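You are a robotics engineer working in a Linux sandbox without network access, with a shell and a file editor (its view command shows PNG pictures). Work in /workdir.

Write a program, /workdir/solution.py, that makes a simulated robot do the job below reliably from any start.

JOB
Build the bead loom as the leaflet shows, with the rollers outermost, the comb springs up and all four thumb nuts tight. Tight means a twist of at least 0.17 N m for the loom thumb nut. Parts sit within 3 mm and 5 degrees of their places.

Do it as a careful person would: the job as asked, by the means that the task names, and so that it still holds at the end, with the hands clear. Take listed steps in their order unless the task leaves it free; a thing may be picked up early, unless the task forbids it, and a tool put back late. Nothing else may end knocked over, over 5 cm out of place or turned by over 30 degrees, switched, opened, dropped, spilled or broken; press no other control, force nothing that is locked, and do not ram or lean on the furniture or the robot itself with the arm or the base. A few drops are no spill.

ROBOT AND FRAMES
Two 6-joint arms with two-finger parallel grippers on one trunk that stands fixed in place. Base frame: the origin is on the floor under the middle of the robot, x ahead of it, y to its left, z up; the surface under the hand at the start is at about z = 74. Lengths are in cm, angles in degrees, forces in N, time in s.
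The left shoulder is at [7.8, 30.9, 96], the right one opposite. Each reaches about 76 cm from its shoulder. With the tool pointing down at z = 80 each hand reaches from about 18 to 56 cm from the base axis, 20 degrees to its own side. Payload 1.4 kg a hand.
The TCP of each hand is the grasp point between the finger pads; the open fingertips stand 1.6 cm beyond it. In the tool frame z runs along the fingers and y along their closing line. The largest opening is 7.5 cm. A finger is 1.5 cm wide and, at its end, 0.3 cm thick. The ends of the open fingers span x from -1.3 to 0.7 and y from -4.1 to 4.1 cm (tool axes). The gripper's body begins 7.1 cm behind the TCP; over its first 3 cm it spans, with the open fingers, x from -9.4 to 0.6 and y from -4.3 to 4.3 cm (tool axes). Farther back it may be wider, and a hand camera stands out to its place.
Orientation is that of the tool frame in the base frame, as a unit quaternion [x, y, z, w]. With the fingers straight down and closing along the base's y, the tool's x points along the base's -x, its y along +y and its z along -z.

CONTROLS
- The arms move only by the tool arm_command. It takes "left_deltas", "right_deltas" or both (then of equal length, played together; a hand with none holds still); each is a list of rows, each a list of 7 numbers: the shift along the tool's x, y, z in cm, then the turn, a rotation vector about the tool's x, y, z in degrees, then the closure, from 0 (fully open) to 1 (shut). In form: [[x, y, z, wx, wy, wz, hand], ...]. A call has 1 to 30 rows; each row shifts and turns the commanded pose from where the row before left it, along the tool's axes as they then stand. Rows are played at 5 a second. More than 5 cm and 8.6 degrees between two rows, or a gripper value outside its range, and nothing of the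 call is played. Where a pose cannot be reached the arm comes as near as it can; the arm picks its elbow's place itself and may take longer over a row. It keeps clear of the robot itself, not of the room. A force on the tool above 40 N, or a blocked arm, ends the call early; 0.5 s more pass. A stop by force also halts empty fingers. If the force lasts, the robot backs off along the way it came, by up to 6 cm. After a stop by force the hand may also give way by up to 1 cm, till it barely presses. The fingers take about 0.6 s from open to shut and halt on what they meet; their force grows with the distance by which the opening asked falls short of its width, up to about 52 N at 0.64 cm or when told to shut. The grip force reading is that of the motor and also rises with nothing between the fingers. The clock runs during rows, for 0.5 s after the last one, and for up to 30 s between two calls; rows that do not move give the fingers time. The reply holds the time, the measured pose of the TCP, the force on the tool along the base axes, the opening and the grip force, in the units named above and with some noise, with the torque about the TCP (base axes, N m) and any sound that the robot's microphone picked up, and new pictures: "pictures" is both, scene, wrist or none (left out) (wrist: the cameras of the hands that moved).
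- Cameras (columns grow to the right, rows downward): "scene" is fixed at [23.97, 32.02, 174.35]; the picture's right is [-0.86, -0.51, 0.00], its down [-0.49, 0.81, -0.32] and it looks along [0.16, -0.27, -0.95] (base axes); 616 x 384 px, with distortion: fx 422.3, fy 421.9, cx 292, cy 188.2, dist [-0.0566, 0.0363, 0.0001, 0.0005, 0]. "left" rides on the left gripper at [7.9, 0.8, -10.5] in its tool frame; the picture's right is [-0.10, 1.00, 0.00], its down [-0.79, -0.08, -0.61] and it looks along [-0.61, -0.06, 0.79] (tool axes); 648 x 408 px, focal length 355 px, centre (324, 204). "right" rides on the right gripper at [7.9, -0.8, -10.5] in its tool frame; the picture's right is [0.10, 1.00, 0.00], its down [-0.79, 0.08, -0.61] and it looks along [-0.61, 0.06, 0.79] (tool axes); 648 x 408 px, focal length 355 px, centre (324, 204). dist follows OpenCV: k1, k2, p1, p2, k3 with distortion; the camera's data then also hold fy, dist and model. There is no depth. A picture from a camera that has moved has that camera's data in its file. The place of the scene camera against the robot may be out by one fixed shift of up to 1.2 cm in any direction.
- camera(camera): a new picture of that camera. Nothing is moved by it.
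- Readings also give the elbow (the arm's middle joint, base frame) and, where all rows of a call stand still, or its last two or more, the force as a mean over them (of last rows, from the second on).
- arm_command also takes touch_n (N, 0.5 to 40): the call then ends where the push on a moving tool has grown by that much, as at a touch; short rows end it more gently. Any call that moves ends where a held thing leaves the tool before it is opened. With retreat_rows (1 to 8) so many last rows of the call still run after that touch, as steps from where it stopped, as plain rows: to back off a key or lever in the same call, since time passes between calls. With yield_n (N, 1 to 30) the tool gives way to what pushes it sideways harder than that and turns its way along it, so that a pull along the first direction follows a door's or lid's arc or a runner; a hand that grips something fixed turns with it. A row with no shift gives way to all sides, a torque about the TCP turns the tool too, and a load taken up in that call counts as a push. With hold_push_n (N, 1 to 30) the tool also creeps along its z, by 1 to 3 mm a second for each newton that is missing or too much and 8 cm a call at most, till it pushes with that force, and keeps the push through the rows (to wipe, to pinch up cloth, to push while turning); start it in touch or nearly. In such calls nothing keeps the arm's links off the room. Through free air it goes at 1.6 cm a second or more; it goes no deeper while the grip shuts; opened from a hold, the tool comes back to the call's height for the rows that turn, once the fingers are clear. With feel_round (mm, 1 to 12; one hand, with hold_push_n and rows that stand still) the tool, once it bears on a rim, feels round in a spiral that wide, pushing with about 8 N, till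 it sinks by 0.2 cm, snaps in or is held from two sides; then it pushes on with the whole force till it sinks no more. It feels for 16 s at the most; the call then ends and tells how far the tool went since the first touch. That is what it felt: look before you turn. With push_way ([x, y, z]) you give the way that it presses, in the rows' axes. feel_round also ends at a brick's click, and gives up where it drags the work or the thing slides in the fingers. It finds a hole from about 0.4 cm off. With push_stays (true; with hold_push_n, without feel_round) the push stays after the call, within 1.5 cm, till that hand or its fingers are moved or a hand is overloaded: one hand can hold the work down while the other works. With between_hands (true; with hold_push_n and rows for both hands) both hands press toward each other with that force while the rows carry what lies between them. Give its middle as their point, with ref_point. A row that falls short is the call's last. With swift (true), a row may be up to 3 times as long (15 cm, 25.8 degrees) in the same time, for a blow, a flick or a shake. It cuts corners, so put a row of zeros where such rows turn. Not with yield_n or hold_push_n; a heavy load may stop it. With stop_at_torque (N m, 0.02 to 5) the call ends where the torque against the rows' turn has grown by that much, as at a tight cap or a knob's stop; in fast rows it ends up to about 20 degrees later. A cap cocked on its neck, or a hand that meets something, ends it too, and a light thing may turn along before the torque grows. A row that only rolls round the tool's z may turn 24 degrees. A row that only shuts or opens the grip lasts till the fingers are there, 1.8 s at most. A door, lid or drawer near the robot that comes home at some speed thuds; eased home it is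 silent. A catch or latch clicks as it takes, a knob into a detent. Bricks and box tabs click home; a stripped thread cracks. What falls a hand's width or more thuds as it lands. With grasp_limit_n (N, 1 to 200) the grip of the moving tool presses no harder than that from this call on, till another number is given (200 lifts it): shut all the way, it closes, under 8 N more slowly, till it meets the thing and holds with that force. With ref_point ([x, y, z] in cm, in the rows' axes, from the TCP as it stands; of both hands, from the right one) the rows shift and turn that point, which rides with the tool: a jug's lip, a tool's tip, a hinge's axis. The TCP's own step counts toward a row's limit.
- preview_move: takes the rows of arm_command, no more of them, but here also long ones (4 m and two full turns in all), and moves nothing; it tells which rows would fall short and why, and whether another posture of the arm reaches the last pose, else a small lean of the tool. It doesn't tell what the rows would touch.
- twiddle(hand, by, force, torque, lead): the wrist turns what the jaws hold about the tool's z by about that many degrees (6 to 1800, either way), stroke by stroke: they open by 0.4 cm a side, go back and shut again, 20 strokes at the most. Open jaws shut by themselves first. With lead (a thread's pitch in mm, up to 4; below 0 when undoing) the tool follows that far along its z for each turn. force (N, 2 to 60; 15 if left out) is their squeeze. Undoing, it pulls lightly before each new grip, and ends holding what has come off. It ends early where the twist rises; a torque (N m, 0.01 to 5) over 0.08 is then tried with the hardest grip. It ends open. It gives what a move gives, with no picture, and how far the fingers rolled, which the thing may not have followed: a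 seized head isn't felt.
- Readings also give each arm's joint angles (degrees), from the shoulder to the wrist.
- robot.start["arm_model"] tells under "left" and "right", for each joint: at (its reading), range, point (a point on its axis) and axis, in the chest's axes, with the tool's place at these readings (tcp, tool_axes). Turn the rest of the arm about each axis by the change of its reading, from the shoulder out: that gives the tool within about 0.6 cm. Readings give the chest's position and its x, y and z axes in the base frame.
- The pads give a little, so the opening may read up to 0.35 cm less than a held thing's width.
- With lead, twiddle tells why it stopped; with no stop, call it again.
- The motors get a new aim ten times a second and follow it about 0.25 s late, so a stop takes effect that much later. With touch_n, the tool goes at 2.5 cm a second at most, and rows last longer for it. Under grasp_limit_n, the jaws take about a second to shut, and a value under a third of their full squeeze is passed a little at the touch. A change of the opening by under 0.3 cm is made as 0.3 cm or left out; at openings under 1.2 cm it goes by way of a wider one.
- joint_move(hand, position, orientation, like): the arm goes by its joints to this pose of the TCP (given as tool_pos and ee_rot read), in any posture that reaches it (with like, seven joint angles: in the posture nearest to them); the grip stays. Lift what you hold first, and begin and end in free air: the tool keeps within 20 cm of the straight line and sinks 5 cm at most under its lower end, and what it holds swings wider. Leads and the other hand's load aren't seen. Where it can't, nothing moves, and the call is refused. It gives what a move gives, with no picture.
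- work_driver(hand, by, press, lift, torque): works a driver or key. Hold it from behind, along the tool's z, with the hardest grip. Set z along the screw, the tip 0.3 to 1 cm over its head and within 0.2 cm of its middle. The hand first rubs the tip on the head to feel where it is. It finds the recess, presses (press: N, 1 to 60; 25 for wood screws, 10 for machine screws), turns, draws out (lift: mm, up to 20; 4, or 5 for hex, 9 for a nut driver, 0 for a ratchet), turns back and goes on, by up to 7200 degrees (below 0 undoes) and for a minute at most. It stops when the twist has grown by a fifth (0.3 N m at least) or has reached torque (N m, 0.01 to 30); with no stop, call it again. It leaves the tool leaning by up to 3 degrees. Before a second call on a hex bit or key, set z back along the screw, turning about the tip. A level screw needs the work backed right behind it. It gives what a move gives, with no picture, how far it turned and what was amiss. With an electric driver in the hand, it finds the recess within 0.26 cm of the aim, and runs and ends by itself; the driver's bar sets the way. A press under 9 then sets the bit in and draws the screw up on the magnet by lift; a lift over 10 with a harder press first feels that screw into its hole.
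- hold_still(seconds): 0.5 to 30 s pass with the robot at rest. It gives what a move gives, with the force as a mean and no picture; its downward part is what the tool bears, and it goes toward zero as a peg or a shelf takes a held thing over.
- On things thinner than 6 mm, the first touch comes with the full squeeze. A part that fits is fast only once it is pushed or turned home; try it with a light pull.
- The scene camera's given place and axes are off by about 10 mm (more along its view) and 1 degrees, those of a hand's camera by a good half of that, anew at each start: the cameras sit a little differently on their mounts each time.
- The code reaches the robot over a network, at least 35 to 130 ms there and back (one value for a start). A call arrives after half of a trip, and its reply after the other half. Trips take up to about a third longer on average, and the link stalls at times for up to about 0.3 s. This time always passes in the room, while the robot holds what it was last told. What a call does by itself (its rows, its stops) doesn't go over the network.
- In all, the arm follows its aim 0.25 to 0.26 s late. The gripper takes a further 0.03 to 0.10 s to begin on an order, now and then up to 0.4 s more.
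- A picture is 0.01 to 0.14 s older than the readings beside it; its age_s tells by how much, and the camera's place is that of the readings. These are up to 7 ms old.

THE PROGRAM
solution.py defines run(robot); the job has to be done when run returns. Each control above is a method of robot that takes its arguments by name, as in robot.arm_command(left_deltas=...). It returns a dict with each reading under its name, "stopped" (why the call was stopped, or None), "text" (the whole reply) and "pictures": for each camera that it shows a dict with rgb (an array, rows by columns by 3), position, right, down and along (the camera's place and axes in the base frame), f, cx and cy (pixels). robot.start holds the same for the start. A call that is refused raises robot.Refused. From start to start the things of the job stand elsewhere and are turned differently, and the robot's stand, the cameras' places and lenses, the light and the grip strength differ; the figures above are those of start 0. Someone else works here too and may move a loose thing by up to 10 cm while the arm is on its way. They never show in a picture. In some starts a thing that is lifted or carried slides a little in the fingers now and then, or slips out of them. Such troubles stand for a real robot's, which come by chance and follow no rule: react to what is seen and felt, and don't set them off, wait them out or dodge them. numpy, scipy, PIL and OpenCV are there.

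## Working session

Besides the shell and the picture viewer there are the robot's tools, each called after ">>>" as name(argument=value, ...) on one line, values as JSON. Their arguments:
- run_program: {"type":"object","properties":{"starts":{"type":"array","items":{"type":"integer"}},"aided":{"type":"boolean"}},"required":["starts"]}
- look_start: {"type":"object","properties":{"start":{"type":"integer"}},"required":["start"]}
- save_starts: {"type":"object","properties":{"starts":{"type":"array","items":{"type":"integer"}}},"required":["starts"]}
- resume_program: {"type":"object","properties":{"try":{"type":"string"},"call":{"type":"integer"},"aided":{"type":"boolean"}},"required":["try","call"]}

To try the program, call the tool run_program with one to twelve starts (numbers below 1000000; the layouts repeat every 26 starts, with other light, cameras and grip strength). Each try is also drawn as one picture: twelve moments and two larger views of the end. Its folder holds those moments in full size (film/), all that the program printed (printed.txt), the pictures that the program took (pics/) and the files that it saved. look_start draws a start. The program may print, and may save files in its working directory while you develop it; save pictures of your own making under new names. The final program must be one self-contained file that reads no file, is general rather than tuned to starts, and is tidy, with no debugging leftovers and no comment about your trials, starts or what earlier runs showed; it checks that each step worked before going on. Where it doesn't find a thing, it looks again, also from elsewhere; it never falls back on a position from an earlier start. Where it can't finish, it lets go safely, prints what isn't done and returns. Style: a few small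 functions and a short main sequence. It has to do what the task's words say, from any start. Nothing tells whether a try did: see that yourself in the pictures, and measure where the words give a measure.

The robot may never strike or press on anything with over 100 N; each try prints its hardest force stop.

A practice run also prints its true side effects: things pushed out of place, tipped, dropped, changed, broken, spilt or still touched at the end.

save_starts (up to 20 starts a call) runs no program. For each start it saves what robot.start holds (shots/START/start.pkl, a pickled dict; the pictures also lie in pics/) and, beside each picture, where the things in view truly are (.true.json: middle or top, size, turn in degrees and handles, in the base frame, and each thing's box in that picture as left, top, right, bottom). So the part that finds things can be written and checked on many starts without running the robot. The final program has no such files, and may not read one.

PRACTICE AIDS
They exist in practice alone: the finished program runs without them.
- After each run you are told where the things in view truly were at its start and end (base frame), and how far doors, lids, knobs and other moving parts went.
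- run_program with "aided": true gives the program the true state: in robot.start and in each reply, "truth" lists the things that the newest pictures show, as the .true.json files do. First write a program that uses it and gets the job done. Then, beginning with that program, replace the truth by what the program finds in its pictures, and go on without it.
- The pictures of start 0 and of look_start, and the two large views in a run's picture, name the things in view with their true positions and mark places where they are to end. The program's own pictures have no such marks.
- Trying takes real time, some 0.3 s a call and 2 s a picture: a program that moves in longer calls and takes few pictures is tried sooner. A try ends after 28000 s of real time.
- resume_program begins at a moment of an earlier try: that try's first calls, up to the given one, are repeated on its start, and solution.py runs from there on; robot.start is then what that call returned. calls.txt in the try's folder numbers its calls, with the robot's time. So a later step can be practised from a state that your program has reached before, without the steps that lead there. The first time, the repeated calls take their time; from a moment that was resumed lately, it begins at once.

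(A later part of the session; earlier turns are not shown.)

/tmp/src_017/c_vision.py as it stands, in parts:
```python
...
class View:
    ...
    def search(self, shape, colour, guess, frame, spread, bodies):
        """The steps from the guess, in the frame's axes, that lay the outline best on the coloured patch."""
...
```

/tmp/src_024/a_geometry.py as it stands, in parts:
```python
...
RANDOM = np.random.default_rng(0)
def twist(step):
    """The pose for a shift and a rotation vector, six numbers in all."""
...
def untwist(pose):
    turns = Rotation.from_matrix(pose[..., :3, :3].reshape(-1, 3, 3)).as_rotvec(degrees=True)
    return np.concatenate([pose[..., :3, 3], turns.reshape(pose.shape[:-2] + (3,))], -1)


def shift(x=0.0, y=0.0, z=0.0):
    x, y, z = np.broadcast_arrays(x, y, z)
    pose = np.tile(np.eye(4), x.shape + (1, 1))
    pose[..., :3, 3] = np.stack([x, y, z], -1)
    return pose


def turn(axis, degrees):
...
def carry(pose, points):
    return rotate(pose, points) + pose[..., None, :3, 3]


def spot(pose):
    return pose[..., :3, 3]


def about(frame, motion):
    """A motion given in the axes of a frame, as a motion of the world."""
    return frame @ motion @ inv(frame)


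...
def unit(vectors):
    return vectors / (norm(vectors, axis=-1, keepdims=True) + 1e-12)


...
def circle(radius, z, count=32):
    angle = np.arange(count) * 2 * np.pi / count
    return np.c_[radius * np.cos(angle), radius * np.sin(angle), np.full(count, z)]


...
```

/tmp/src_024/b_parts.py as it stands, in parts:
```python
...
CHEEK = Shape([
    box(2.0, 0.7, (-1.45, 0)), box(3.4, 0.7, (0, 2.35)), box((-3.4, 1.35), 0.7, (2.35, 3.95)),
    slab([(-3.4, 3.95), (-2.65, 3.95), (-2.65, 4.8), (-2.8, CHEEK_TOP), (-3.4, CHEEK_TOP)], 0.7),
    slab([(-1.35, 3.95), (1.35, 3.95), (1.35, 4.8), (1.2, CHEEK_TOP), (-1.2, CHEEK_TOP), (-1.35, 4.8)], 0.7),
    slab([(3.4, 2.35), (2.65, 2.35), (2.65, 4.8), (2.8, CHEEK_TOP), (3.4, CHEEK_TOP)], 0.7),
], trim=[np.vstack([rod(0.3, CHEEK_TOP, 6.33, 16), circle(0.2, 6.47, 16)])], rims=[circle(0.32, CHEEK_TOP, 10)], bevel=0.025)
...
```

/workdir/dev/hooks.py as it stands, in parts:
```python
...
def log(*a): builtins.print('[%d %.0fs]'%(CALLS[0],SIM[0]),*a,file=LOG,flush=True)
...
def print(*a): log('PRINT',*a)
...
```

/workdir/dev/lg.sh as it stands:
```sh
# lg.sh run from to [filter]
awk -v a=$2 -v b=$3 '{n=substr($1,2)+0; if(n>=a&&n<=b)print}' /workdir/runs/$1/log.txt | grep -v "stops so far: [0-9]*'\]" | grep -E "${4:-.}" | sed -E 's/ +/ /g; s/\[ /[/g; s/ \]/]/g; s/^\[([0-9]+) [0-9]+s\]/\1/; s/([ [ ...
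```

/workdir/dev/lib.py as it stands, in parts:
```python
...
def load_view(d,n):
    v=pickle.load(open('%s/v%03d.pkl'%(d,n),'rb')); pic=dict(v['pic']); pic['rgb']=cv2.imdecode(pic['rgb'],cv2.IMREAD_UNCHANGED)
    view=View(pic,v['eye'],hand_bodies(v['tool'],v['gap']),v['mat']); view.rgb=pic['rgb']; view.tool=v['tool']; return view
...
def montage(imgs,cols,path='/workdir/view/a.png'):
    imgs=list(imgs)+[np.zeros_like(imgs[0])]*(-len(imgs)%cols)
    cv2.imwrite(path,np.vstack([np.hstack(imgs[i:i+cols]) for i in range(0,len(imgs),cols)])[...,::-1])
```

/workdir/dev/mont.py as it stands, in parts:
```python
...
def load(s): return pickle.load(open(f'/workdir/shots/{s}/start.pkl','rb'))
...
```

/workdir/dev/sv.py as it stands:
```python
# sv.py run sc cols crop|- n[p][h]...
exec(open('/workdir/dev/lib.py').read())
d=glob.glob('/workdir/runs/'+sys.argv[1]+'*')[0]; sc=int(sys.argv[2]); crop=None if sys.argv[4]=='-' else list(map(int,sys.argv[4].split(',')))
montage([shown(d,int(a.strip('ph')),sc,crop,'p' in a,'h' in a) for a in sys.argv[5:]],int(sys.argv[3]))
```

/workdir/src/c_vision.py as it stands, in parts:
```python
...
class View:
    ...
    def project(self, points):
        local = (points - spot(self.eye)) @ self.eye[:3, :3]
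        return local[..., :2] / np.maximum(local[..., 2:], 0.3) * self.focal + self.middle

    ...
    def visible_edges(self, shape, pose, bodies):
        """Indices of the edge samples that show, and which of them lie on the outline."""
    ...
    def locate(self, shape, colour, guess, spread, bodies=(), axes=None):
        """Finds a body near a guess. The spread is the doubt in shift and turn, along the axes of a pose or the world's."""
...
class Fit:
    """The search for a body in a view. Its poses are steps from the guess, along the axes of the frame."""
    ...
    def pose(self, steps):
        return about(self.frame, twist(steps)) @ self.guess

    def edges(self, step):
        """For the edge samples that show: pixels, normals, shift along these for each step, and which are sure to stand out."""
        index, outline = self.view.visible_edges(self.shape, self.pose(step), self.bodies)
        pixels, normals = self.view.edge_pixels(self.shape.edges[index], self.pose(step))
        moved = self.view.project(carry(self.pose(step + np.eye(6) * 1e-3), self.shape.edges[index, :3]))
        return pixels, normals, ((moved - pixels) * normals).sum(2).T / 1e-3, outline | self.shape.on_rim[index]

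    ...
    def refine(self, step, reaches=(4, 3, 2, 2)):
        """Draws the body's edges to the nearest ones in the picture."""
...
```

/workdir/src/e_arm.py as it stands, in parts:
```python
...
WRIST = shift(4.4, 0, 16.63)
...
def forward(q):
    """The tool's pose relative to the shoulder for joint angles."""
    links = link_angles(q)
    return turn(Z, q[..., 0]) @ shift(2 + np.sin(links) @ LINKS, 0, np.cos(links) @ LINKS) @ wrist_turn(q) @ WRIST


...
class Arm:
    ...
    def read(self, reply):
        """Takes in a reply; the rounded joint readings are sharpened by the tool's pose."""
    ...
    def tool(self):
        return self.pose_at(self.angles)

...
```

```bash
cd /workdir; cat > /tmp/t1.py <<'E'
exec(open('/workdir/dev/lib.py').read())
d='/workdir/runs/025_start63'
M=pickle.load(open(d+'/matches.pkl','rb'))
for n in (120,121,122):
    v=load_view(d,n); m=[m for m in M if m[0]==n and m[1]=='CHEEK'][0]
    print(n,'guess',untwist(m[2]))
    res=[]
    for t in range(25):
        r=v.locate(CHEEK,'wood',about(v.tool@shift(z=1),twist(RANDOM.normal(size=6)*[.2,.02,.2,.2,3,.2]))@m[2],(0.3,0.05,0.3,1,4,1),axes=v.tool)
        res.append(r)
    for r in sorted(res,key=lambda r:-r.score)[:25:3]: print('  sc %.2f e %.2f n %d'%(r.score,r.edges,r.seen),spot(r.pose)-spot(m[2]),untwist(r.pose@inv(m[2]))[3:])
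    best=max(res,key=lambda r:r.score)
img=cv2.resize(v.rgb,None,fx=4,fy=4,interpolation=cv2.INTER_CUBIC).copy(); raw=img.copy()
i,_=v.visible_edges(CHEEK,best.pose,[])
for p in v.project(carry(best.pose,CHEEK.edges[i,:3])): cv2.circle(img,tuple(((p+.5)*4).astype(int).tolist()),1,(255,0,255),-1)
montage([(255*(a[280:1220,1100:1500]/255)**.6).astype(np.uint8) for a in (raw,img)],2)
E
python3 /tmp/t1.py
```

```text
120 guess [ 53.8   34.38  75.99  -0.02  -0.   -85.58]
  sc 0.24 e 0.25 n 151 [0.02 0.09 0.04] [ 0.06 -0.06  0.08]
  sc 0.23 e 0.26 n 151 [-0.06  0.08  0.02] [0.15 0.48 0.35]
  sc 0.23 e 0.27 n 152 [0.01 0.08 0.04] [-0.08 -0.23  0.01]
  sc 0.23 e 0.25 n 151 [0.02 0.1  0.02] [ 0.27 -0.06  0.34]
  sc 0.22 e 0.26 n 152 [-0.01  0.05 -0.05] [0.2  0.1  0.27]
  sc 0.21 e 0.23 n 154 [ 0.03 -0.12 -0.13] [-1.17 -0.38  0.06]
  sc 0.21 e 0.20 n 152 [ 0.   -0.08 -0.12] [-0.75  0.01 -0.33]
  sc 0.20 e 0.23 n 151 [-0.09  0.1   0.03] [0.38 0.74 0.29]
  sc 0.18 e 0.22 n 153 [ 0.02 -0.39 -0.35] [-2.23 -0.14 -0.37]
121 guess [ 54.18  34.51  76.04   0.08   0.12 -84.45]
  sc 0.62 e 0.90 n 165 [ 0.12 -0.08  0.06] [ 0.26 -0.89  0.08]
  sc 0.62 e 0.83 n 150 [0.03 0.16 0.27] [ 1.38  0.27 -0.69]
  sc 0.62 e 0.83 n 150 [0.02 0.2  0.32] [ 1.43  0.28 -0.71]
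  sc 0.59 e 0.78 n 158 [ 0.06 -0.09  0.05] [ 0.06 -0.03 -0.21]
  sc 0.58 e 0.76 n 164 [ 0.09 -0.1   0.03] [ 0.19 -0.57  0.14]
  sc 0.58 e 0.80 n 150 [ 0.03 -0.09  0.08] [-0.07  0.15 -0.51]
  sc 0.56 e 0.74 n 164 [ 0.08 -0.1   0.02] [ 0.22 -0.42  0.08]
  sc 0.56 e 0.77 n 162 [ 0.1   0.13 -0.23] [ 3.97 -0.62  0.08]
  sc 0.52 e 0.70 n 150 [-0.02 -0.1   0.05] [ 0.01  0.69 -0.63]
122 guess [ 54.3   34.37  78.28   0.38  -0.09 -84.8 ]
  sc 0.62 e 0.74 n 118 [0.02 0.31 0.07] [ 1.05 -0.09  0.21]
  sc 0.61 e 0.82 n 117 [-0.    0.34  0.09] [ 1.2  -0.07 -0.23]
  sc 0.61 e 0.81 n 118 [-0.02  0.29  0.05] [ 0.97 -0.11 -0.41]
  sc 0.61 e 0.82 n 117 [-0.01  0.34  0.09] [ 1.19 -0.05 -0.21]
  sc 0.60 e 0.83 n 117 [-0.01  0.36  0.1 ] [ 1.35 -0.04 -0.25]
  sc 0.60 e 0.85 n 101 [ 0.02  0.14 -0.06] [ 0.29 -0.56  0.25]
  sc 0.57 e 0.81 n 100 [ 0.01  0.12 -0.09] [ 0.39 -0.49  0.11]
  sc 0.56 e 0.78 n 115 [ 0.01  0.15 -0.04] [ 0.2  -0.06 -0.02]
  sc 0.52 e 0.75 n 119 [-0.01  0.19  0.29] [-2.12 -0.21 -0.37]
```

View /workdir/view/a.png

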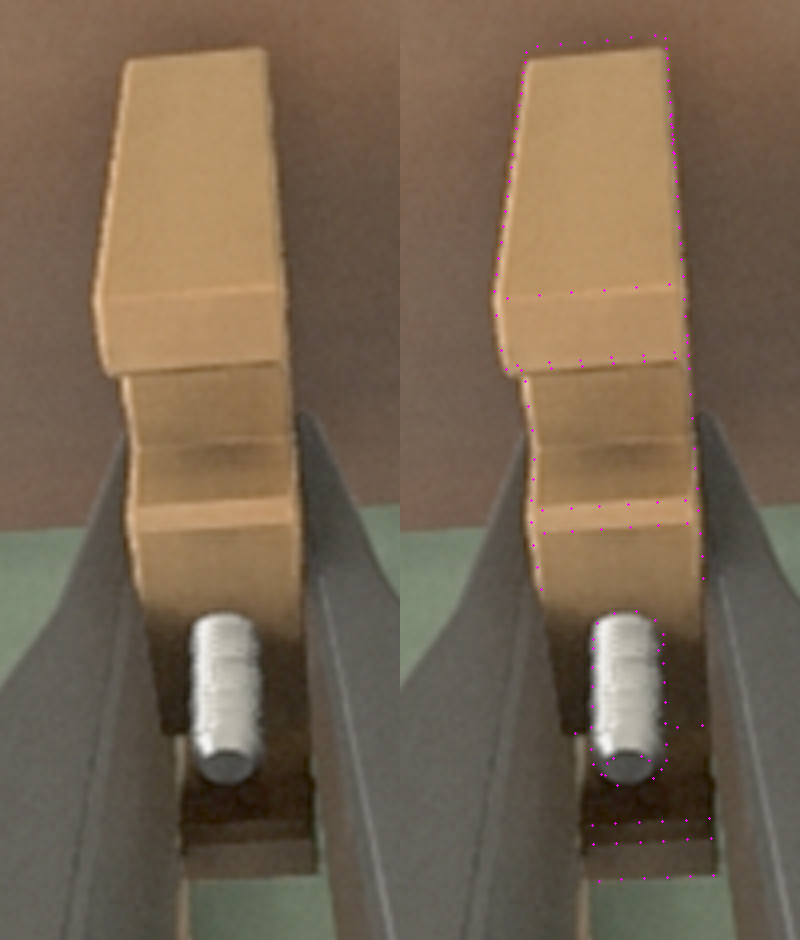

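```bash
cd /workdir; cat > /tmp/t1.py <<'E'
exec(open('/workdir/dev/lib.py').read())
d='/workdir/runs/025_start63'
M=pickle.load(open(d+'/matches.pkl','rb'))
n=122
v=load_view(d,n); m=[m for m in M if m[0]==n and m[1]=='CHEEK'][0]
g=m[2]; c=carry(g,CHEEK.centre)[0]; ray=unit(c-spot(v.eye)); print(ray)
res=[]
for dep in np.arange(-.3,.9,.1):
    row=[]
    for p in np.arange(-4,4.1,1):
        fr=v.tool.copy(); fr[:3,3]=spot(v.tool)
        g2=shift(*ray*dep)@about(fr,turn(Y,p))@g
        best=None
        for dx in (-.15,0,.15):
            fr2=v.eye.copy(); fr2[:3,3]=carry(g2,CHEEK.centre)[0]
            r=Fit(v,CHEEK,'wood',shift(*v.eye[:3,1]*dx)@g2,fr2,np.array([.3,.3,.02,.1,1,1]),[]).refine(np.zeros(6))
            if best is None or r.closeness>best.closeness: best=r
        row.append(best.closeness); res.append(best)
    print('%.1f'%dep,np.array(row))
best=max(res,key=lambda r:r.closeness); print(spot(best.pose)-spot(g),untwist(best.pose@inv(g))[3:],best.edges)
img=cv2.resize(v.rgb,None,fx=4,fy=4,interpolation=cv2.INTER_CUBIC).copy(); raw=img.copy()
i,_=v.visible_edges(CHEEK,best.pose,[])
for p in v.project(carry(best.pose,CHEEK.edges[i,:3])): cv2.circle(img,tuple(((p+.5)*4).astype(int).tolist()),1,(255,0,255),-1)
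montage([(255*(a[280:1220,1100:1500]/255)**.6).astype(np.uint8) for a in (img,)],1)
E
python3 /tmp/t1.py; W=140 bash dev/lg.sh 025_start72 140 175 'CHEEK|LOWER|sink h|bear h|FRAME'
```

```text
[ 0.01 -0.59 -0.81]
-0.3 [0.48 0.5  0.51 0.56 0.56 0.62 0.61 0.55 0.52]
-0.2 [0.51 0.47 0.46 0.54 0.57 0.65 0.59 0.53 0.55]
-0.1 [0.49 0.54 0.44 0.47 0.59 0.59 0.54 0.55 0.58]
0.0 [0.46 0.52 0.51 0.46 0.57 0.54 0.51 0.54 0.54]
0.1 [0.51 0.51 0.54 0.53 0.52 0.48 0.46 0.51 0.48]
0.2 [0.51 0.5  0.56 0.67 0.65 0.53 0.49 0.49 0.49]
0.3 [0.48 0.51 0.58 0.63 0.58 0.56 0.55 0.5  0.51]
0.4 [0.45 0.47 0.54 0.55 0.53 0.57 0.58 0.51 0.51]
0.5 [0.43 0.48 0.51 0.46 0.48 0.56 0.55 0.51 0.52]
0.6 [0.45 0.49 0.55 0.48 0.46 0.48 0.53 0.51 0.48]
0.7 [0.45 0.48 0.5  0.46 0.43 0.43 0.52 0.53 0.46]
0.8 [0.47 0.52 0.44 0.39 0.47 0.41 0.54 0.56 0.56]
[ 0.05 -0.1  -0.23] [-0.99 -0.17 -0.05] 0.782608695652174
142 v47 FRAME n364 e0.99 c1.00 at [39.94 10.68 74.03] d [-.05 .01 .03] [.17 .01 .16]
142 v47 CHEEK n136 e0.88 c1.00 at [35.57 23.23 76.33] d [-.01 .01 .06] [.22 .35 .34]
142 v47 CHEEK n134 e0.75 c1.00 at [35.55 23.24 76.32] d [-.01 . -.] [.07 .22 .13]
145 v48 CHEEK n147 e0.88 c0.99 at [47.69 42.05 76.14] d [.13 -.06 .08] [.07 -.13 .09]
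145 v48 CHEEK n149 e0.91 c0.96 at [47.7 42.08 76.17] d [.01 .04 .03] [.06 -.18 .07]
147 v49 CHEEK n133 e0.86 c0.99 at [47.67 42.18 76.16] d [-.02 .13 .02] [.03 -.1 .34]
147 v49 CHEEK n137 e0.82 c0.95 at [47.67 42.19 76.17] d [. .01 .01] [-. -.04 -.03]
154 v50 CHEEK n105 e0.80 c0.98 at [47.77 42.2 78.59] d [-.01 .06 .04] [.21 .12 .01]
154 v50 CHEEK n104 e0.84 c0.98 at [47.76 42.22 78.59] d [-.02 .08 .05] [.41 .23 .01]
154 v50 CHEEK n96 e0.89 c0.99 at [47.73 42.28 78.63] d [-.05 .14 .08] [.43 .59 -.15]
156 v51 CHEEK n105 e0.79 c1.00 at [43.58 -1.72 78.27] d [.01 -. .] [.05 -.04 -.1]
156 v51 CHEEK n103 e0.83 c1.00 at [43.58 -1.74 78.26] d [.02 -.01 -.01] [.16 -.05 -.21]
156 v51 CHEEK n96 e0.82 c1.00 at [43.58 -1.74 78.24] d [.01 -.02 -.02] [.3 .06 -.34]
156 v51 CHEEK n93 e0.86 c1.00 at [43.56 -1.75 78.24] d [-.01 -.02 -.02] [.29 .07 -.65]
156 v51 FRAME n135 e1.00 c0.97 at [40.17 10.2 74.02] d [.24 -.48 .02] [-.24 -.04 -.06]
158 v52 CHEEK n93 e0.81 c1.00 at [44.57 -2.53 78.39] d [-. . -.] [-.01 -.02 .05]
158 v52 CHEEK n93 e0.82 c1.00 at [44.58 -2.51 78.4] d [. .02 .01] [-.01 -.07 .07]
158 v52 CHEEK n96 e0.78 c1.00 at [44.56 -2.48 78.42] d [-.01 .05 .03] [-.02 .07 .37]
158 v52 CHEEK n92 e0.78 c1.00 at [44.55 -2.76 78.32] d [-.02 -.23 -.08] [-.47 .19 .03]
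158 v52 FRAME n121 e0.99 c1.00 at [40.25 10.18 74.02] d [.08 -.02 .02] [-.14 .04 .02]
168 v53 CHEEK n94 e0.81 c1.00 at [44.82 -2.42 77.96] d [-.01 .01 .] [-. .05 .1]
168 v53 CHEEK n94 e0.87 c1.00 at [44.82 -2.38 77.99] d [-.01 .05 .03] [-.02 .1 .2]
168 v53 CHEEK n95 e0.87 c1.00 at [44.82 -2.37 78.] d [-.01 .06 .04] [-.04 .14 .28]
168 v53 CHEEK n94 e0.84 c0.99 at [44.83 -2.05 78.1] d [. .38 .14] [.59 .12 .19]
168 v53 FRAME n115 e1.00 c1.00 at [40.19 10.19 74.02] d [-.06 .01 .02] [-.12 .05 -.09]
172 v54 CHEEK n92 e0.80 c0.99 at [44.61 -2.44 78.02] d [-. -. .] [. -.03 -.01]
172 v54 CHEEK n93 e0.82 c0.99 at [44.61 -2.48 78.01] d [-. -.04 -.01] [-.05 -.04 -.02]
172 v54 CHEEK n93 e0.83 c0.99 at [44.61 -2.5 78.01] d [-. -.07 -.01] [-.14 -.05 -.02]
172 v54 CHEEK n97 e0.88 c0.99 at [44.6 -2.73 77.93] d [-.01 -.29 -.09] [-.54 .02 .15]
172 v54 FRAME n117 e1.00 c1.00 at [40.14 10.21 74.03] d [-.05 .03 .03] [-.18 .08 .06]
174 v55 CHEEK n92 e0.83 c0.99 at [44.58 -2.42 78.03] d [. -. .] [-.01 .01 .01]
174 v55 CHEEK n92 e0.84 c0.99 at [44.58 -2.45 78.02] d [-. -.03 -.01] [-.06 .02 .02]
174 v55 CHEEK n93 e0.85 c0.99 at [44.58 -2.47 78.02] d [-. -.05 -.01] [-.12 .04 .04]
174 v55 CHEEK n94 e0.85 c0.99 at [44.57 -2.64 77.96] d [-.01 -.22 -.07] [-.44 .09 .15]
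174 v55 FRAME n113 e1.00 c1.00 at [40.19 10.17 74.04] d [.05 -.05 .04] [-.14 .03 -.03]
174 LOWER off [.06 -.04 1.76] [-.61 .01 -.2]
175 sink h 1.59 xy [-.03 .03] [-.4 .16 -.21] F [-2.2 1.3 2.3]
```

```bash
cd /workdir; for f in runs/02[0-5]_*/log.txt; do grep -H -E "PRINT.*(left the tool|slipped)" $f | sed -E 's/runs\///; s/\/log.txt:/ /; s/\(.*//' | cut -c1-100; done; ls runs | tail -60 | tr '\n' ' '; ls runs/025_start73
```

```text
020_start14 [316 657s] PRINT thumb nut: stopped in row 16 
020_start19 [305 686s] PRINT thumb nut: stopped in row 11 
020_start19 [318 717s] PRINT thumb nut: stopped in row 13 
024_start27 [758 1410s] PRINT thumb nut: stopped in row 9 
024_start30 [1264 2354s] PRINT thumb nut: stopped in row 5 
025_start52 [1160 2304s] PRINT thumb nut: stopped in row 19 
025_start73 [362 703s] PRINT comb bar: stopped in row 10 
025_start75 [707 1223s] PRINT thumb nut: stopped in row 6 
025_start75 [1020 1898s] PRINT thumb nut: stopped in row 24 
025_start75 [1719 2893s] PRINT thumb nut: stopped in row 9 
012_start13 013_start13 014_start13 015_start1 015_start5 016_start0 016_start16 016_start19 016_start4 017_start0 017_start16 017_start19 017_start4 018_start0 018_start19 018_start2 018_start4 019_start0 019_start19 019_start2 019_start4 020_start0 020_start10 020_start14 020_start19 020_start2 020_start25 020_start4 020_start5 021_start2 022_start2 023_start10 023_start14 023_start19 023_start2 023_start5 024_start27 024_start29 024_start30 024_start32 024_start33 024_start35 024_start36 024_start38 024_start40 024_start41 024_start42 024_start45 025_start52 025_start54 025_start57 025_start60 025_start63 025_start65 025_start69 025_start70 025_start72 025_start73 025_start74 025_start75 calls.txt
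film
film.png
log.txt
matches.pkl
pics
plays.pkl
printed.txt
solution.py
state0069.pkl
state0082.pkl
state0118.pkl
state0132.pkl
state0153.pkl
state0166.pkl
state0195.pkl
state0207.pkl
state0237.pkl
state0249.pkl
state0273.pkl
state0290.pkl
state0311.pkl
state0323.pkl
state0349.pkl
state0360.pkl
state0362.pkl
state0368.pkl
state0373.pkl
state0378.pkl
state0383.pkl
state0388.pkl
state0393.pkl
state0398.pkl
state0403.pkl
state0408.pkl
state0413.pkl
state0418.pkl
v000.pkl
v001.pkl
v002.pkl
v003.pkl
v004.pkl
v005.pkl
v006.pkl
v007.pkl
v008.pkl
v009.pkl
v010.pkl
v011.pkl
v012.pkl
v013.pkl
v014.pkl
v015.pkl
v016.pkl
v017.pkl
v018.pkl
v019.pkl
v020.pkl
v021.pkl
v022.pkl
v023.pkl
v024.pkl
v025.pkl
v026.pkl
v027.pkl
v028.pkl
v029.pkl
v030.pkl
v031.pkl
v032.pkl
v033.pkl
v034.pkl
v035.pkl
v036.pkl
v037.pkl
v038.pkl
v039.pkl
v040.pkl
v041.pkl
v042.pkl
v043.pkl
v044.pkl
v045.pkl
v046.pkl
v047.pkl
v048.pkl
v049.pkl
v050.pkl
v051.pkl
v052.pkl
v053.pkl
v054.pkl
v055.pkl
v056.pkl
v057.pkl
v058.pkl
v059.pkl
v060.pkl
v061.pkl
v062.pkl
v063.pkl
v064.pkl
v065.pkl
v066.pkl
v067.pkl
v068.pkl
v069.pkl
v070.pkl
v071.pkl
v072.pkl
v073.pkl
v074.pkl
v075.pkl
v076.pkl
v077.pkl
v078.pkl
v079.pkl
v080.pkl
v081.pkl
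v082.pkl
v083.pkl
v084.pkl
v085.pkl
v086.pkl
v087.pkl
v088.pkl
v089.pkl
v090.pkl
v091.pkl
v092.pkl
v093.pkl
v094.pkl
v095.pkl
v096.pkl
v097.pkl
v098.pkl
v099.pkl
v100.pkl
v101.pkl
v102.pkl
v103.pkl
v104.pkl
v105.pkl
v106.pkl
v107.pkl
```

```bash
cd /workdir; n=$(grep -E "PRINT.*left the tool" runs/025_start73/log.txt | head -1 | sed -E 's/^\[([0-9]+).*/\1/'); echo $n; W=140 bash dev/lg.sh 025_start73 $((n-14)) $((n+22)) | grep -v settle | head -40
```

```text
362
349 v91 FRAME n452 e0.96 c0.98 at [39.72 5.75 74.03] d [.06 -.06 .03] [-.08 .08 -.2]
349 v91 COMB n101 e0.73 c1.00 at [39.6 -4.71 80.25] d [-.01 .03 .05] [.28 .11 .16]
349 v91 COMB n90 e0.80 c1.00 at [39.57 -4.67 80.2] d [-.04 .07 .] [.46 .48 .37]
349 CHECKPOINT put real 920 cpu 55
349 PLAN_NEXT
349 PLAN_REGRIP
349 plan comb bar right seat None cost 3.9 w 1.2 pick [45.68 -35.08 76.2] [.11 -.07 -.99] put z [. .13 -.99]
349 TAKE
352 v92 COMB n162 e0.96 c1.00 at [49.1 -37.74 74.63] d [-.18 -.21 .02] [.02 -. -.89]
354 v93 COMB n163 e0.96 c1.00 at [49.07 -37.77 74.64] d [-.03 -.02 .01] [.04 .07 -.07]
360 v94 COMB n113 e0.98 c1.00 at [48.95 -37.67 76.95] d [. -.02 .02] [.05 .03 -.15]
360 taken F [-1.6 -.5 .2] gap 1.08 lag [.05 -.39 -.23 -.6 .49 .48]
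360 CHECKPOINT taken real 945 cpu 56
360 SET_DOWN
361 TEXT arm_command stopped in row 10 (right hand): the held thing left the tool; the commanded pose is now the measured one ['stopped in r
362 TROUBLE in set_down stopped in row 10 (right hand): the held thing left the tool; the commanded pose is now the measured one
362 PRINT comb bar: stopped in row 10 (right hand): the held thing left the tool; the commanded pose is now the measured one
362 CHECKPOINT trouble real 950 cpu 56
362 RECOVER
366 v95 FRAME n360 e0.94 c0.98 at [39.76 5.71 74.07] d [.05 -.04 .07] [.07 .11 -.09]
368 v96 patch COMB 2107 n102 e0.78 c1.00 [49.17 -41.33 74.59 72.13 -64.61 -64.59]
368 v96 patch COMB 2107 n111 e0.63 c1.00 [48.67 -41.21 75.33 72.1 -64.6 -64.66]
368 PLAN_NEXT
368 PLAN_REGRIP
368 TROUBLE in plan_regrip no way to bring a comb bar to its place
368 TROUBLE in plan_next no way to bring a comb bar to its place
368 PRINT comb bar: no way to bring a comb bar to its place
368 CHECKPOINT trouble real 967 cpu 59
368 RECOVER
373 v97 FRAME n383 e0.97 c0.98 at [39.83 5.67 74.08] d [.07 -.04 .08] [.12 .12 -.1]
373 PLAN_NEXT
373 PLAN_REGRIP
373 TROUBLE in plan_regrip no way to bring a comb bar to its place
373 TROUBLE in plan_next no way to bring a comb bar to its place
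373 PRINT comb bar: no way to bring a comb bar to its place
373 CHECKPOINT trouble real 980 cpu 61
373 RECOVER
378 v98 FRAME n382 e0.96 c0.98 at [39.72 5.76 74.07] d [-.11 .09 .07] [.09 .11 .21]
378 PLAN_NEXT
378 PLAN_REGRIP
```

```bash
cd /workdir; cat > /tmp/t2.py <<'E'
exec(open('/workdir/dev/lib.py').read())
import re
for f in sorted(glob.glob('/workdir/runs/02*/log.txt')):
    L=open(f).read().split('\n')
    for i,l in enumerate(L):
        if 'PRINT' in l and 'left the tool' in l:
            n=int(l[1:].split()[0]); d=os.path.dirname(f)
            P=pickle.load(open(d+'/plays.pkl','rb')) if os.path.exists(d+'/plays.pkl') else []
            p=[p for p in P if p[0]<=n and p[9].get('stopped')]
            pl=[x for x in L[:i] if ' plan ' in x][-1]
            print(d[-11:],n,re.search(r'pick \[(.*?)\]',pl)[1],'| at',p and p[-1][9][p[-1][1]+'_tool_pos'],len(p and p[-1][4]))
            k=0
            for x in L[i:]:
                if 'PLAN_NEXT' in x: break
                m=re.search(r'patch (\w+) \d+ n(\d+) e(\S+) c(\S+) \[(.*)\]',x)
                if m and float(m[3])>.68 and float(m[4])>.6 and k<2: print('      ',m[1],m[2],m[3],np.array(m[5].split(),float).round(1)); k+=1
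E
python3 /tmp/t2.py
```

```text
020_start14 316 32.46 -7.4  76.09 | at [51.32, 17.96, 83.91] 17
020_start19 305 53.56 -9.81 76.08 | at [44.07, 25.63, 83.88] 17
020_start19 318 53.56 -9.81 76.08 | at [43.15, 24.88, 83.63] 17
024_start27 758  51.48 -40.15  76.09 | at [] 0
024_start30 1264  64.96 -32.15  76.08 | at [] 0
       NUT 76 0.71 [ 65.1 -32.1  74.7   0.   -0.  -98.6]
025_start52 1160  56.05 -34.76  76.08 | at [] 0
       NUT 91 0.96 [  66.3  -25.1   74.7   -0.     0.  -107.4]
025_start73 362  45.68 -35.08  76.2  | at [] 0
       COMB 102 0.78 [ 49.2 -41.3  74.6  72.1 -64.6 -64.6]
025_start75 707  62.09 -16.63  76.08 | at [] 0
       NUT 94 0.76 [ 63.1 -18.2  75.2  90.1   0.6   0.6]
025_start75 1020  62.93 -26.96  76.07 | at [] 0
       NUT 17 0.88 [59.5 -2.4 75.2 89.2 14.4 14.4]
       NUT 19 0.89 [55.5  1.9 75.2 80.3 48.2 48.2]
025_start75 1719 35.74 12.3  76.21 | at [] 0
       NUT 74 0.86 [ 35.8  12.6  74.7   0.    0.  -73.4]
```

```bash
cd /workdir; cat > /tmp/t2.py <<'E'
exec(open('/workdir/dev/lib.py').read())
import re
for f in sorted(glob.glob('/workdir/runs/02[345]*/log.txt')):
    L=open(f).read().split('\n'); out=[]; held=False; N=0
    for i,l in enumerate(L):
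        if ' plan ' in l: kind=re.search(r'plan (\w+)',l)[1]; K={'cheek':'CHEEK','roller':'ROLLER','comb':'COMB','cap':'CAP','thumb':'NUT'}[kind]
        if 'CHECKPOINT taken' in l: held=True; N+=1; seen=set()
        if 'LOWER' in l or 'RECOVER' in l or 'LET_GO' in l: held=False
        if 'left the tool' in l and 'PRINT' in l: out.append('%s:OUT %s(#%d)'%(l[1:].split()[0],kind,N))
        m=re.search(r'\[(\d+) .*v(\d+) (\w+) n(\d+) e(\S+) c(\S+) at \[(.*?)\] d \[(.*?)\] \[(.*?)\]',l)
        if held and m and m[3]==K:
            d=np.array(m[8].split(),float); r=np.array(m[9].split(),float)
            if float(m[5])>.8 and (norm(d)>.3 or norm(r)>4) and not seen: out.append('%s:%s(#%d) %.1f %.0f'%(m[1],kind,N,norm(d),norm(r))); seen.add(1)
    print(f[14:-8],N,*out,sep=' | ')
E
python3 /tmp/t2.py
```

```text
023_start10 | 3
023_start14 | 3
023_start19 | 4
023_start2 | 3
023_start5 | 3
024_start27 | 18 | 142:cheek(#2) 0.3 5 | 418:comb(#7) 0.4 4 | 758:OUT thumb(#14) | 924:thumb(#15) 0.4 3
024_start29 | 27
024_start30 | 22 | 115:cheek(#2) 0.3 0 | 1122:thumb(#19) 0.3 3 | 1264:OUT thumb(#20)
024_start32 | 19
024_start33 | 20
024_start35 | 20 | 346:roller(#7) 0.3 1 | 771:cap(#14) 0.5 1
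024_start36 | 20
024_start38 | 18
024_start40 | 21 | 335:roller(#6) 0.4 3
024_start41 | 19 | 739:thumb(#15) 0.3 1
024_start42 | 17 | 784:thumb(#15) 0.3 3
024_start45 | 22
025_start52 | 20 | 171:cheek(#3) 0.6 2 | 240:cheek(#4) 0.4 1 | 653:thumb(#14) 0.4 2 | 1160:OUT thumb(#19)
025_start54 | 16
025_start57 | 18
025_start60 | 17
025_start63 | 18
025_start65 | 12 | 206:cheek(#4) 0.3 1
025_start69 | 18
025_start70 | 12
025_start72 | 21 | 91:cheek(#1) 0.5 2 | 168:cheek(#3) 0.4 1 | 919:thumb(#17) 0.3 3 | 1083:thumb(#19) 0.4 2
025_start73 | 8 | 362:OUT comb(#8)
025_start74 | 15
025_start75 | 20 | 707:OUT thumb(#14) | 731:thumb(#15) 0.3 5 | 1020:OUT thumb(#18) | 1719:OUT thumb(#19)
```

```bash
cd /workdir; W=140 bash dev/lg.sh 025_start75 707 800 'plan|patch|NUT n|caught|TROUBLE|CHECKP' | head -30; python3 - <<'E'
import pickle,numpy as np,glob
np.set_printoptions(precision=2,suppress=True)
for f in sorted(glob.glob('/workdir/runs/025_start75/state07*.pkl')):
    S=pickle.load(open(f,'rb')); print(f[-8:],[(v['pose'][:3,3].round(1).tolist(),v['pose'][:3,2].round(1).tolist(),v['seat']) for k,v in S['parts'] if k==4][-1:])
E
```

```text
707 TROUBLE in put stopped in row 6 (right hand): the held thing left the tool; the commanded pose is now the measured one
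707 CHECKPOINT trouble real 1671 cpu 94
713 v167 patch NUT 324 n94 e0.76 c0.94 [63.12 -18.21 75.18 90.06 .57 .57]
713 plan thumb nut right seat None cost 12.4 w 2.4 pick [62.75 -19.35 76.24] [.23 .71 -.66] put z [.61 -.36 -.71]
716 v168 NUT n74 e0.77 c0.96 at [63.17 -18.09 75.19] d [.05 .12 .02] [.04 . -1.31]
716 v168 NUT n74 e0.74 c0.95 at [63.17 -18.14 75.22] d [.05 .07 .05] [.83 .01 -2.14]
718 v169 NUT n74 e0.82 c0.96 at [63.16 -18.04 75.21] d [-.01 .05 .01] [.04 -. .12]
718 v169 NUT n74 e0.80 c0.96 at [63.16 -18.08 75.23] d [-.01 .02 .03] [.75 -.01 -.42]
728 v170 NUT n57 e0.81 c0.87 at [63.21 -18.04 77.18] d [.01 .01 -.06] [-.01 -. -.02]
728 v170 NUT n56 e0.80 c0.87 at [63.21 -18.03 77.17] d [.01 .01 -.06] [-.25 -. -.12]
728 v170 NUT n56 e0.84 c0.87 at [63.21 -18.01 77.16] d [.01 .04 -.07] [-.63 -.01 -.23]
728 CHECKPOINT taken real 1721 cpu 103
731 v171 NUT n56 e0.70 c0.97 at [46.79 2.86 78.81] d [-.01 .01 -.] [-. -.01 -.]
731 v171 NUT n56 e0.70 c0.97 at [46.79 2.86 78.77] d [-. . -.05] [-.01 -.03 -.]
731 v171 NUT n56 e0.75 c0.97 at [46.8 2.85 78.73] d [.01 -.01 -.09] [-.36 -.65 .]
731 v171 NUT n54 e0.91 c0.96 at [46.89 2.81 78.54] d [.09 -.05 -.28] [-2.54 -4.84 .05]
740 plan thumb nut left seat 1 cost .9 w 2.4 pick [47.04 2.77 78.53] [.03 .13 -.99] put z [.02 .13 -.99]
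745 v172 NUT n74 e0.88 c0.99 at [46.92 2.86 76.92] d [-.17 -.13 -.03] [-.08 -.06 .06]
747 v173 NUT n76 e1.00 c1.00 at [46.94 2.93 76.92] d [.03 .07 .] [-.06 -.03 .06]
757 v174 NUT n46 e0.93 c1.00 at [46.48 3.39 79.01] d [. .02 -.05] [-.05 -.01 .]
757 CHECKPOINT taken real 1791 cpu 107
759 v175 NUT n46 e1.00 c0.99 at [51.54 19.52 85.21] d [-. -. -.] [-. -.01 -.]
761 v176 NUT n46 e1.00 c0.97 at [51.79 19.47 84.31] d [-. -. .] [-. -.01 -.]
764 v177 NUT n46 e1.00 c0.96 at [51.84 19.54 83.71] d [-. . .] [-. -.01 -.]
770 v178 NUT n46 e1.00 c0.96 at [51.74 19.52 83.28] d [. -. .] [-. -.01 -.]
779 caught True
784 v181 NUT n85 e0.95 c0.96 at [51.76 19.37 83.29] d [.01 -.02 .62] [-.02 -.36 .]
784 CHECKPOINT put real 1869 cpu 108
787 v182 NUT n76 e0.95 c0.97 at [51.82 19.49 83.27] d [.02 . .56] [.2 .02 .01]
789 v183 NUT n76 e0.95 c0.95 at [51.81 19.45 83.26] d [.02 -.03 -.01] [.31 .02 -.]
0705.pkl [([35.5, 0.8, 74.7], [0.0, -0.0, 1.0], None)]
0707.pkl [([35.5, 0.8, 74.7], [0.0, -0.0, 1.0], None)]
0728.pkl [([63.2, -18.0, 77.2], [-0.0, -1.0, -0.0], None)]
0757.pkl [([46.5, 3.4, 79.0], [0.0, -0.0, 1.0], None)]
0784.pkl [([51.7, 19.4, 82.6], [0.0, 0.0, 1.0], 1)]
```

```bash
cd /workdir; python3 dev/sv.py 025_start75 3 3 230,100,420,250 168p 169p 170p 171p 173p 174p
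```

```text
(no output)
```

View /workdir/view/a.png

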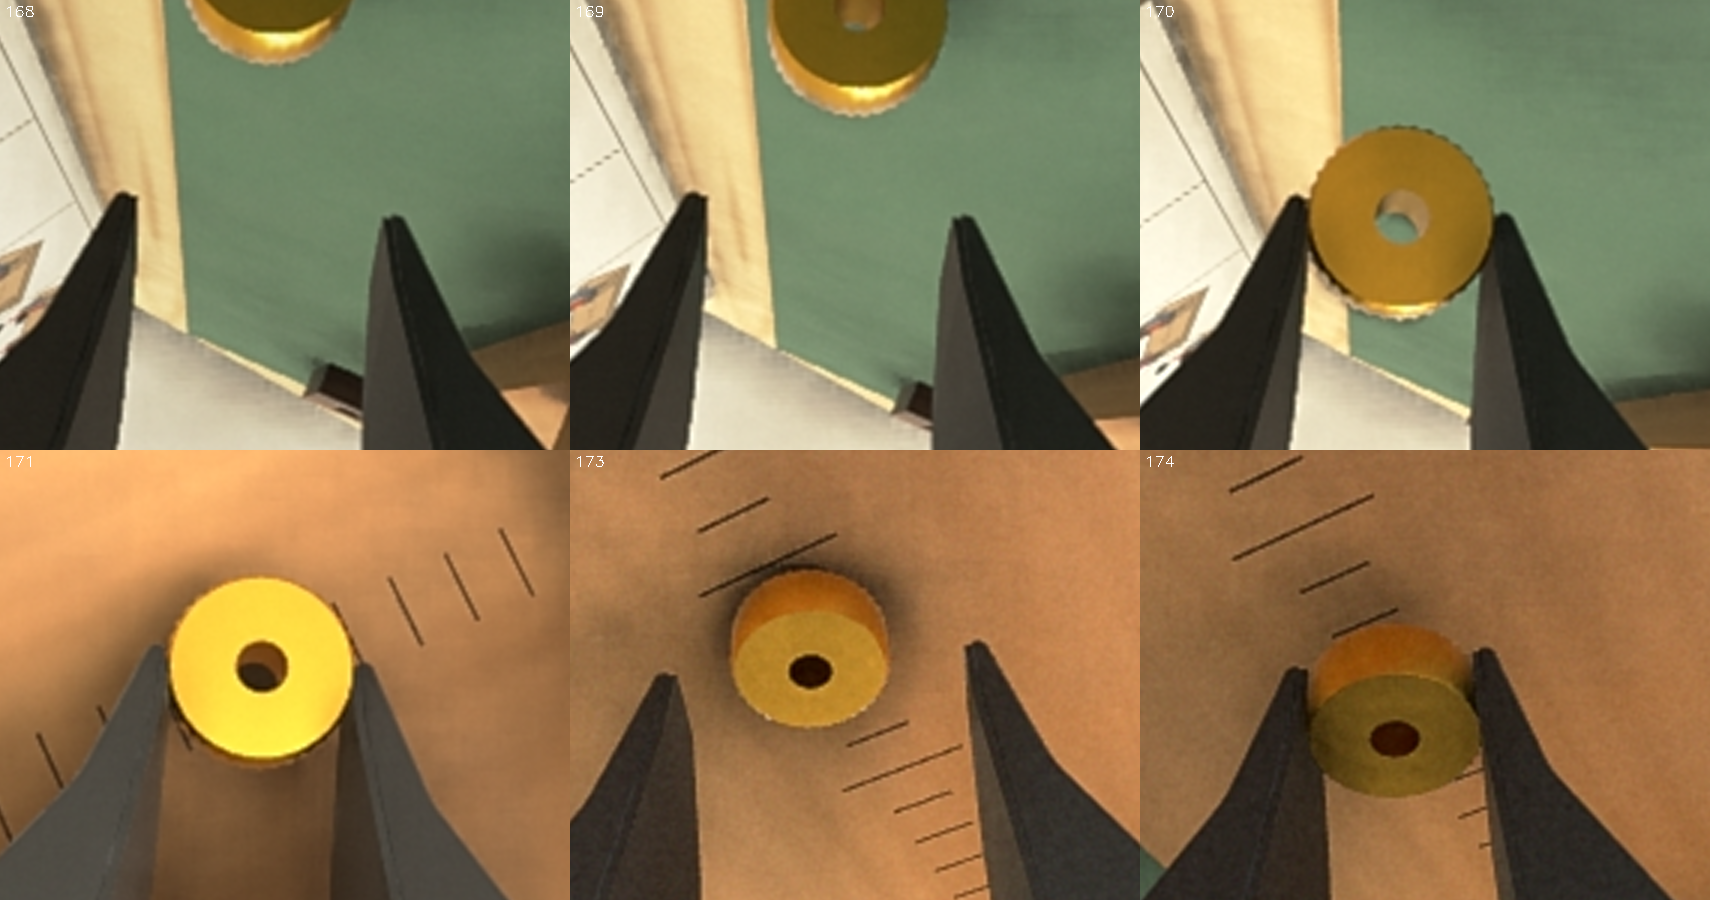

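```bash
cd /workdir; cat > /tmp/t2.py <<'E'
exec(open('/workdir/dev/lib.py').read())
for f in sorted(glob.glob('/workdir/runs/02[345]*/plays.pkl')):
    P=pickle.load(open(f,'rb')); L=open(f.replace('plays.pkl','log.txt')).read().split('\n')
    bad={int(l[1:].split()[0]) for l in L if "robot's body" in l}
    seen=0; last=None
    for p in P:
        side=1 if p[1]=='left' else -1; q=p[5]; w=spot(shift(6,30*side,96)@forward(q)@inv(WRIST))
        isbad=bool({p[0],p[0]-1}&bad)
        if (isbad or (-side*q[0]>57 and p[8]=='set_gap')) and (last is None or abs(last-q).max()>12):
            last=q; print(f[14:-10],p[0],p[8],'BAD' if isbad else 'ok ',p[1],q.round(),'wrist',w.round(1),'tcp',np.round(p[9][p[1]+'_tool_pos']))
E
python3 /tmp/t2.py | cut -c1-150; grep -m2 "robot's body" runs/025_start54/log.txt | cut -c1-400
```

```text
023_start14 172 set_gap ok  left [ -59.   55.   73.   53.   -5. -100.] wrist [29.9 -9.9 93.5] tcp [33. -9. 77.]
023_start19 172 set_gap ok  right [58. 60. 64. 51.  3. 70.] wrist [32.3 11.4 93.2] tcp [35. 10. 76.]
023_start2 168 set_gap ok  left [-63.  56.  61.  61.  -2. 102.] wrist [ 28.4 -13.1  97.1] tcp [ 25. -16.  81.]
023_start2 174 set_gap ok  left [-68.  29.  79.  60.  -2.  -0.] wrist [ 21.9  -8.4 109.6] tcp [21. -8. 92.]
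023_start2 183 set_gap ok  left [-62.  59.  67.  53.  -1.   1.] wrist [ 28.5 -12.6  92.7] tcp [26. -9. 76.]
023_start5 31 set_gap ok  right [ 64.  14.  88.  65.  -7. -30.] wrist [ 21.5   1.8 115.4] tcp [21.  2. 98.]
023_start5 198 set_gap ok  right [ 59.  22.  89.  67. -22. -86.] wrist [ 25.2   2.1 109.8] tcp [27.  1. 93.]
024_start27 186 set_gap ok  left [-61.  39.  78.  46.  20.  48.] wrist [ 28.1  -9.7 103.6] tcp [ 31. -10.  87.]
024_start27 491 set_gap ok  left [-59.  48.  86.  42.   3. -65.] wrist [28.6 -7.6 93.3] tcp [32. -4. 77.]
024_start27 1218 set_gap ok  right [ 62.  64.  68.  67. -20.  43.] wrist [27.1 10.3 88.5] tcp [31. -1. 76.]
024_start27 1233 set_gap ok  left [-59.  45.  94.  38.   3. -95.] wrist [27.1 -5.8 92.9] tcp [32. -4. 76.]
024_start29 31 set_gap ok  right [ 62.  14.  87.  64.  -7. -30.] wrist [ 22.7   1.4 115.4] tcp [23.  2. 98.]
024_start29 164 follow BAD left [-17. -20. 143.  39.   2.   5.] wrist [ 24.4  24.3 105.6] tcp [26. 24. 88.]
024_start29 250 set_gap ok  left [-61.  19. 104.  43.  14.  49.] wrist [ 23.6  -1.6 105.4] tcp [25. -2. 88.]
024_start29 259 set_gap ok  left [-60.  68.  45.  52.   3.  60.] wrist [ 32.5 -16.3  94.6] tcp [ 31. -20.  78.]
024_start29 342 set_gap ok  right [58. 53. 72. 54. -0. 90.] wrist [31.1  9.4 95.1] tcp [35.  7. 78.]
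024_start29 492 follow BAD left [-17. -29. 140.  46.   2.  10.] wrist [ 22.5  25.  109.2] tcp [25. 24. 92.]
024_start29 666 set_gap ok  right [ 63.  57.  71.  52. -21.  85.] wrist [27.5 11.7 92.1] tcp [36.  7. 78.]
024_start29 710 follow BAD left [-17. -29. 140.  46.   2.  10.] wrist [ 22.5  25.  109.1] tcp [25. 24. 92.]
024_start30 744 set_gap ok  left [-58.  64.  56.  35.  -0.   0.] wrist [ 34.2 -14.9  93.9] tcp [ 36. -17.  77.]
024_start32 912 set_gap ok  left [-64.  58.  59.  65.  -1. -96.] wrist [ 27.3 -13.7  97. ] tcp [ 31. -12.  80.]
024_start32 918 set_gap ok  left [-60.  29.  80.  62.  -1.   1.] wrist [ 26.8  -5.5 109.4] tcp [26. -4. 92.]
024_start33 1123 set_gap ok  left [-59.  46.  92.  36.  -2. -71.] wrist [27.8 -6.5 93.1] tcp [31. -5. 76.]
024_start35 1162 set_gap ok  right [ 59.  49.  87.  12. -12. -29.] wrist [30.  10.5 93.3] tcp [34. 14. 77.]
024_start36 640 set_gap ok  right [59. 59. 73. 12.  1.  5.] wrist [32.7 13.7 91.8] tcp [36. 19. 76.]
024_start36 1120 set_gap ok  right [ 62.  57.  80.   2. -15. -13.] wrist [29.1 14.2 90.6] tcp [36. 19. 75.]
024_start38 282 set_gap ok  left [-61.  71.  42.  57. -11. -32.] wrist [ 31.4 -16.6  93.4] tcp [ 30. -16.  76.]
024_start38 1298 set_gap ok  right [ 58.  54.  57.  40. -17. -33.] wrist [ 33.5  14.1 101.6] tcp [38. 17. 85.]
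024_start40 1123 set_gap ok  left [-59.  56.  71.  52.  -5. -84.] wrist [ 30.1 -10.5  93.5] tcp [33. -9. 77.]
024_start41 32 set_gap ok  right [ 57.  21.  78.  67.  -7. -29.] wrist [ 26.8   2.2 115.5] tcp [27.  3. 98.]
024_start42 31 set_gap ok  right [ 60.  23.  76.  67.  -7. -28.] wrist [ 25.6   3.9 115.5] tcp [26.  4. 98.]
024_start42 357 set_gap ok  right [61. 62. 61. 61. -2. 32.] wrist [29.5 12.6 92.5] tcp [30.  7. 76.]
024_start45 342 set_gap ok  left [-59.  63.  57.  53.  -9. -58.] wrist [ 31.9 -13.4  93.5] tcp [ 33. -13.  76.]
024_start45 564 set_gap ok  right [59. 67. 55. 16. 21. 25.] wrist [34.5 17.1 92.5] tcp [35. 26. 78.]
024_start45 1180 set_gap ok  right [ 59.  56.  72.  47. -27. -92.] wrist [30.3 10.7 92.9] tcp [34. 10. 76.]
024_start45 1183 set_gap ok  right [ 59.  49.  57.  70. -27. -91.] wrist [ 30.5  10.8 105.2] tcp [34. 10. 88.]
024_start45 1207 set_gap ok  right [ 62.  60.  65.  21.  -7. -21.] wrist [30.8 16.4 93.7] tcp [34. 21. 78.]
025_start54 570 follow BAD left [-66.  66.  49.  57.   2.  31.] wrist [ 27.  -17.4  94.5] tcp [ 25. -17.  77.]
025_start54 755 follow BAD left [-65.  62.  55.  61.   6.  90.] wrist [ 27.2 -15.4  94.9] tcp [ 25. -17.  78.]
025_start54 785 follow BAD left [-66.  65.  50.  57.   2.  31.] wrist [ 26.9 -17.3  95. ] tcp [ 25. -17.  78.]
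025_start57 31 set_gap ok  right [ 64.  14.  88.  64.  -7. -30.] wrist [ 21.5   1.6 115.3] tcp [22.  2. 98.]
025_start57 250 set_gap ok  left [-57.  64.  54.  59.   4.  58.] wrist [ 33.3 -12.7  94.4] tcp [ 31. -13.  77.]
025_start57 390 set_gap ok  right [61. 49. 84. 47. -0. -5.] wrist [27.6  8.1 93.1] tcp [25.  4. 77.]
025_start57 999 set_gap ok  right [64. 58. 67. 46. 20. 60.] wrist [27.3 14.1 93.7] tcp [26. 15. 77.]
025_start60 31 set_gap ok  right [ 61.   4. 100.  63.  -8. -31.] wrist [ 20.8  -3.  115.1] tcp [21. -3. 98.]
025_start60 209 set_gap ok  left [-63.  32.  87.  50.  11.  47.] wrist [ 25.2  -7.1 104.9] tcp [25. -8. 88.]
025_start60 291 set_gap ok  right [ 62.  40.  69.  43.  -2. -10.] wrist [ 28.4  11.8 107.3] tcp [30. 15. 91.]
025_start60 456 set_gap ok  right [ 62.  54.  58.  50. -19. -63.] wrist [ 29.8  14.6 100.2] tcp [33. 17. 83.]
025_start60 588 set_gap ok  right [63. 60. 47. 55.  7. 23.] wrist [ 29.8  16.6 101.2] tcp [30. 18. 84.]
025_start60 592 set_gap ok  right [ 65.  30.  80.  41.  -3. -10.] wrist [ 24.4   9.8 109.4] tcp [26. 13. 93.]
025_start60 986 set_gap ok  right [ 58.  55.  53.  40. -17. -38.] wrist [ 34.   14.6 102.5] tcp [39. 18. 86.]
025_start65 31 set_gap ok  right [ 59.  29.  66.  70.  -7. -28.] wrist [ 27.6   5.6 115.4] tcp [28.  6. 98.]
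025_start65 258 set_gap ok  left [-62.  59.  66.  45.   5. -27.] wrist [ 29.  -13.6  92.9] tcp [ 31. -11.  76.]
025_start69 31 set_gap ok  right [ 61.  40.  50.  76.  -7. -27.] wrist [ 28.1   9.3 115.6] tcp [28. 10. 98.]
025_start69 432 set_gap ok  right [60. 64. 54. 54.  3. 33.] wrist [31.6 14.3 93.9] tcp [32. 12. 77.]
025_start69 770 set_gap ok  right [ 64.  61.  62.  56.  -1. 100.] wrist [27.8 13.9 93.1] tcp [32. 13. 77.]
025_start72 31 set_gap ok  right [ 60.  19.  81.  66.  -7. -29.] wrist [ 24.7   2.5 115.4] tcp [25.  3. 98.]
025_start73 31 set_gap ok  right [ 57.  11.  91.  63.  -8. -30.] wrist [ 24.4  -1.3 115.3] tcp [25. -1. 98.]
025_start75 331 set_gap ok  left [-60.  69.  47.  36. -15. -28.] wrist [ 33.8 -17.2  93.3] tcp [ 34. -22.  77.]
[569 1058s] TEXT arm_command None ["left hand out of reach, approached as far as the arm can: row 4 (row 4: the arm would meet the robot's body; short by 0.4 cm and 0.0 degrees)"]
[571 1060s] TEXT arm_command None ["left hand out of reach, approached as far as the arm can: row 2 (row 2: the arm would meet the robot's body; short by 0.4 cm and 0.0 degrees)"]
```

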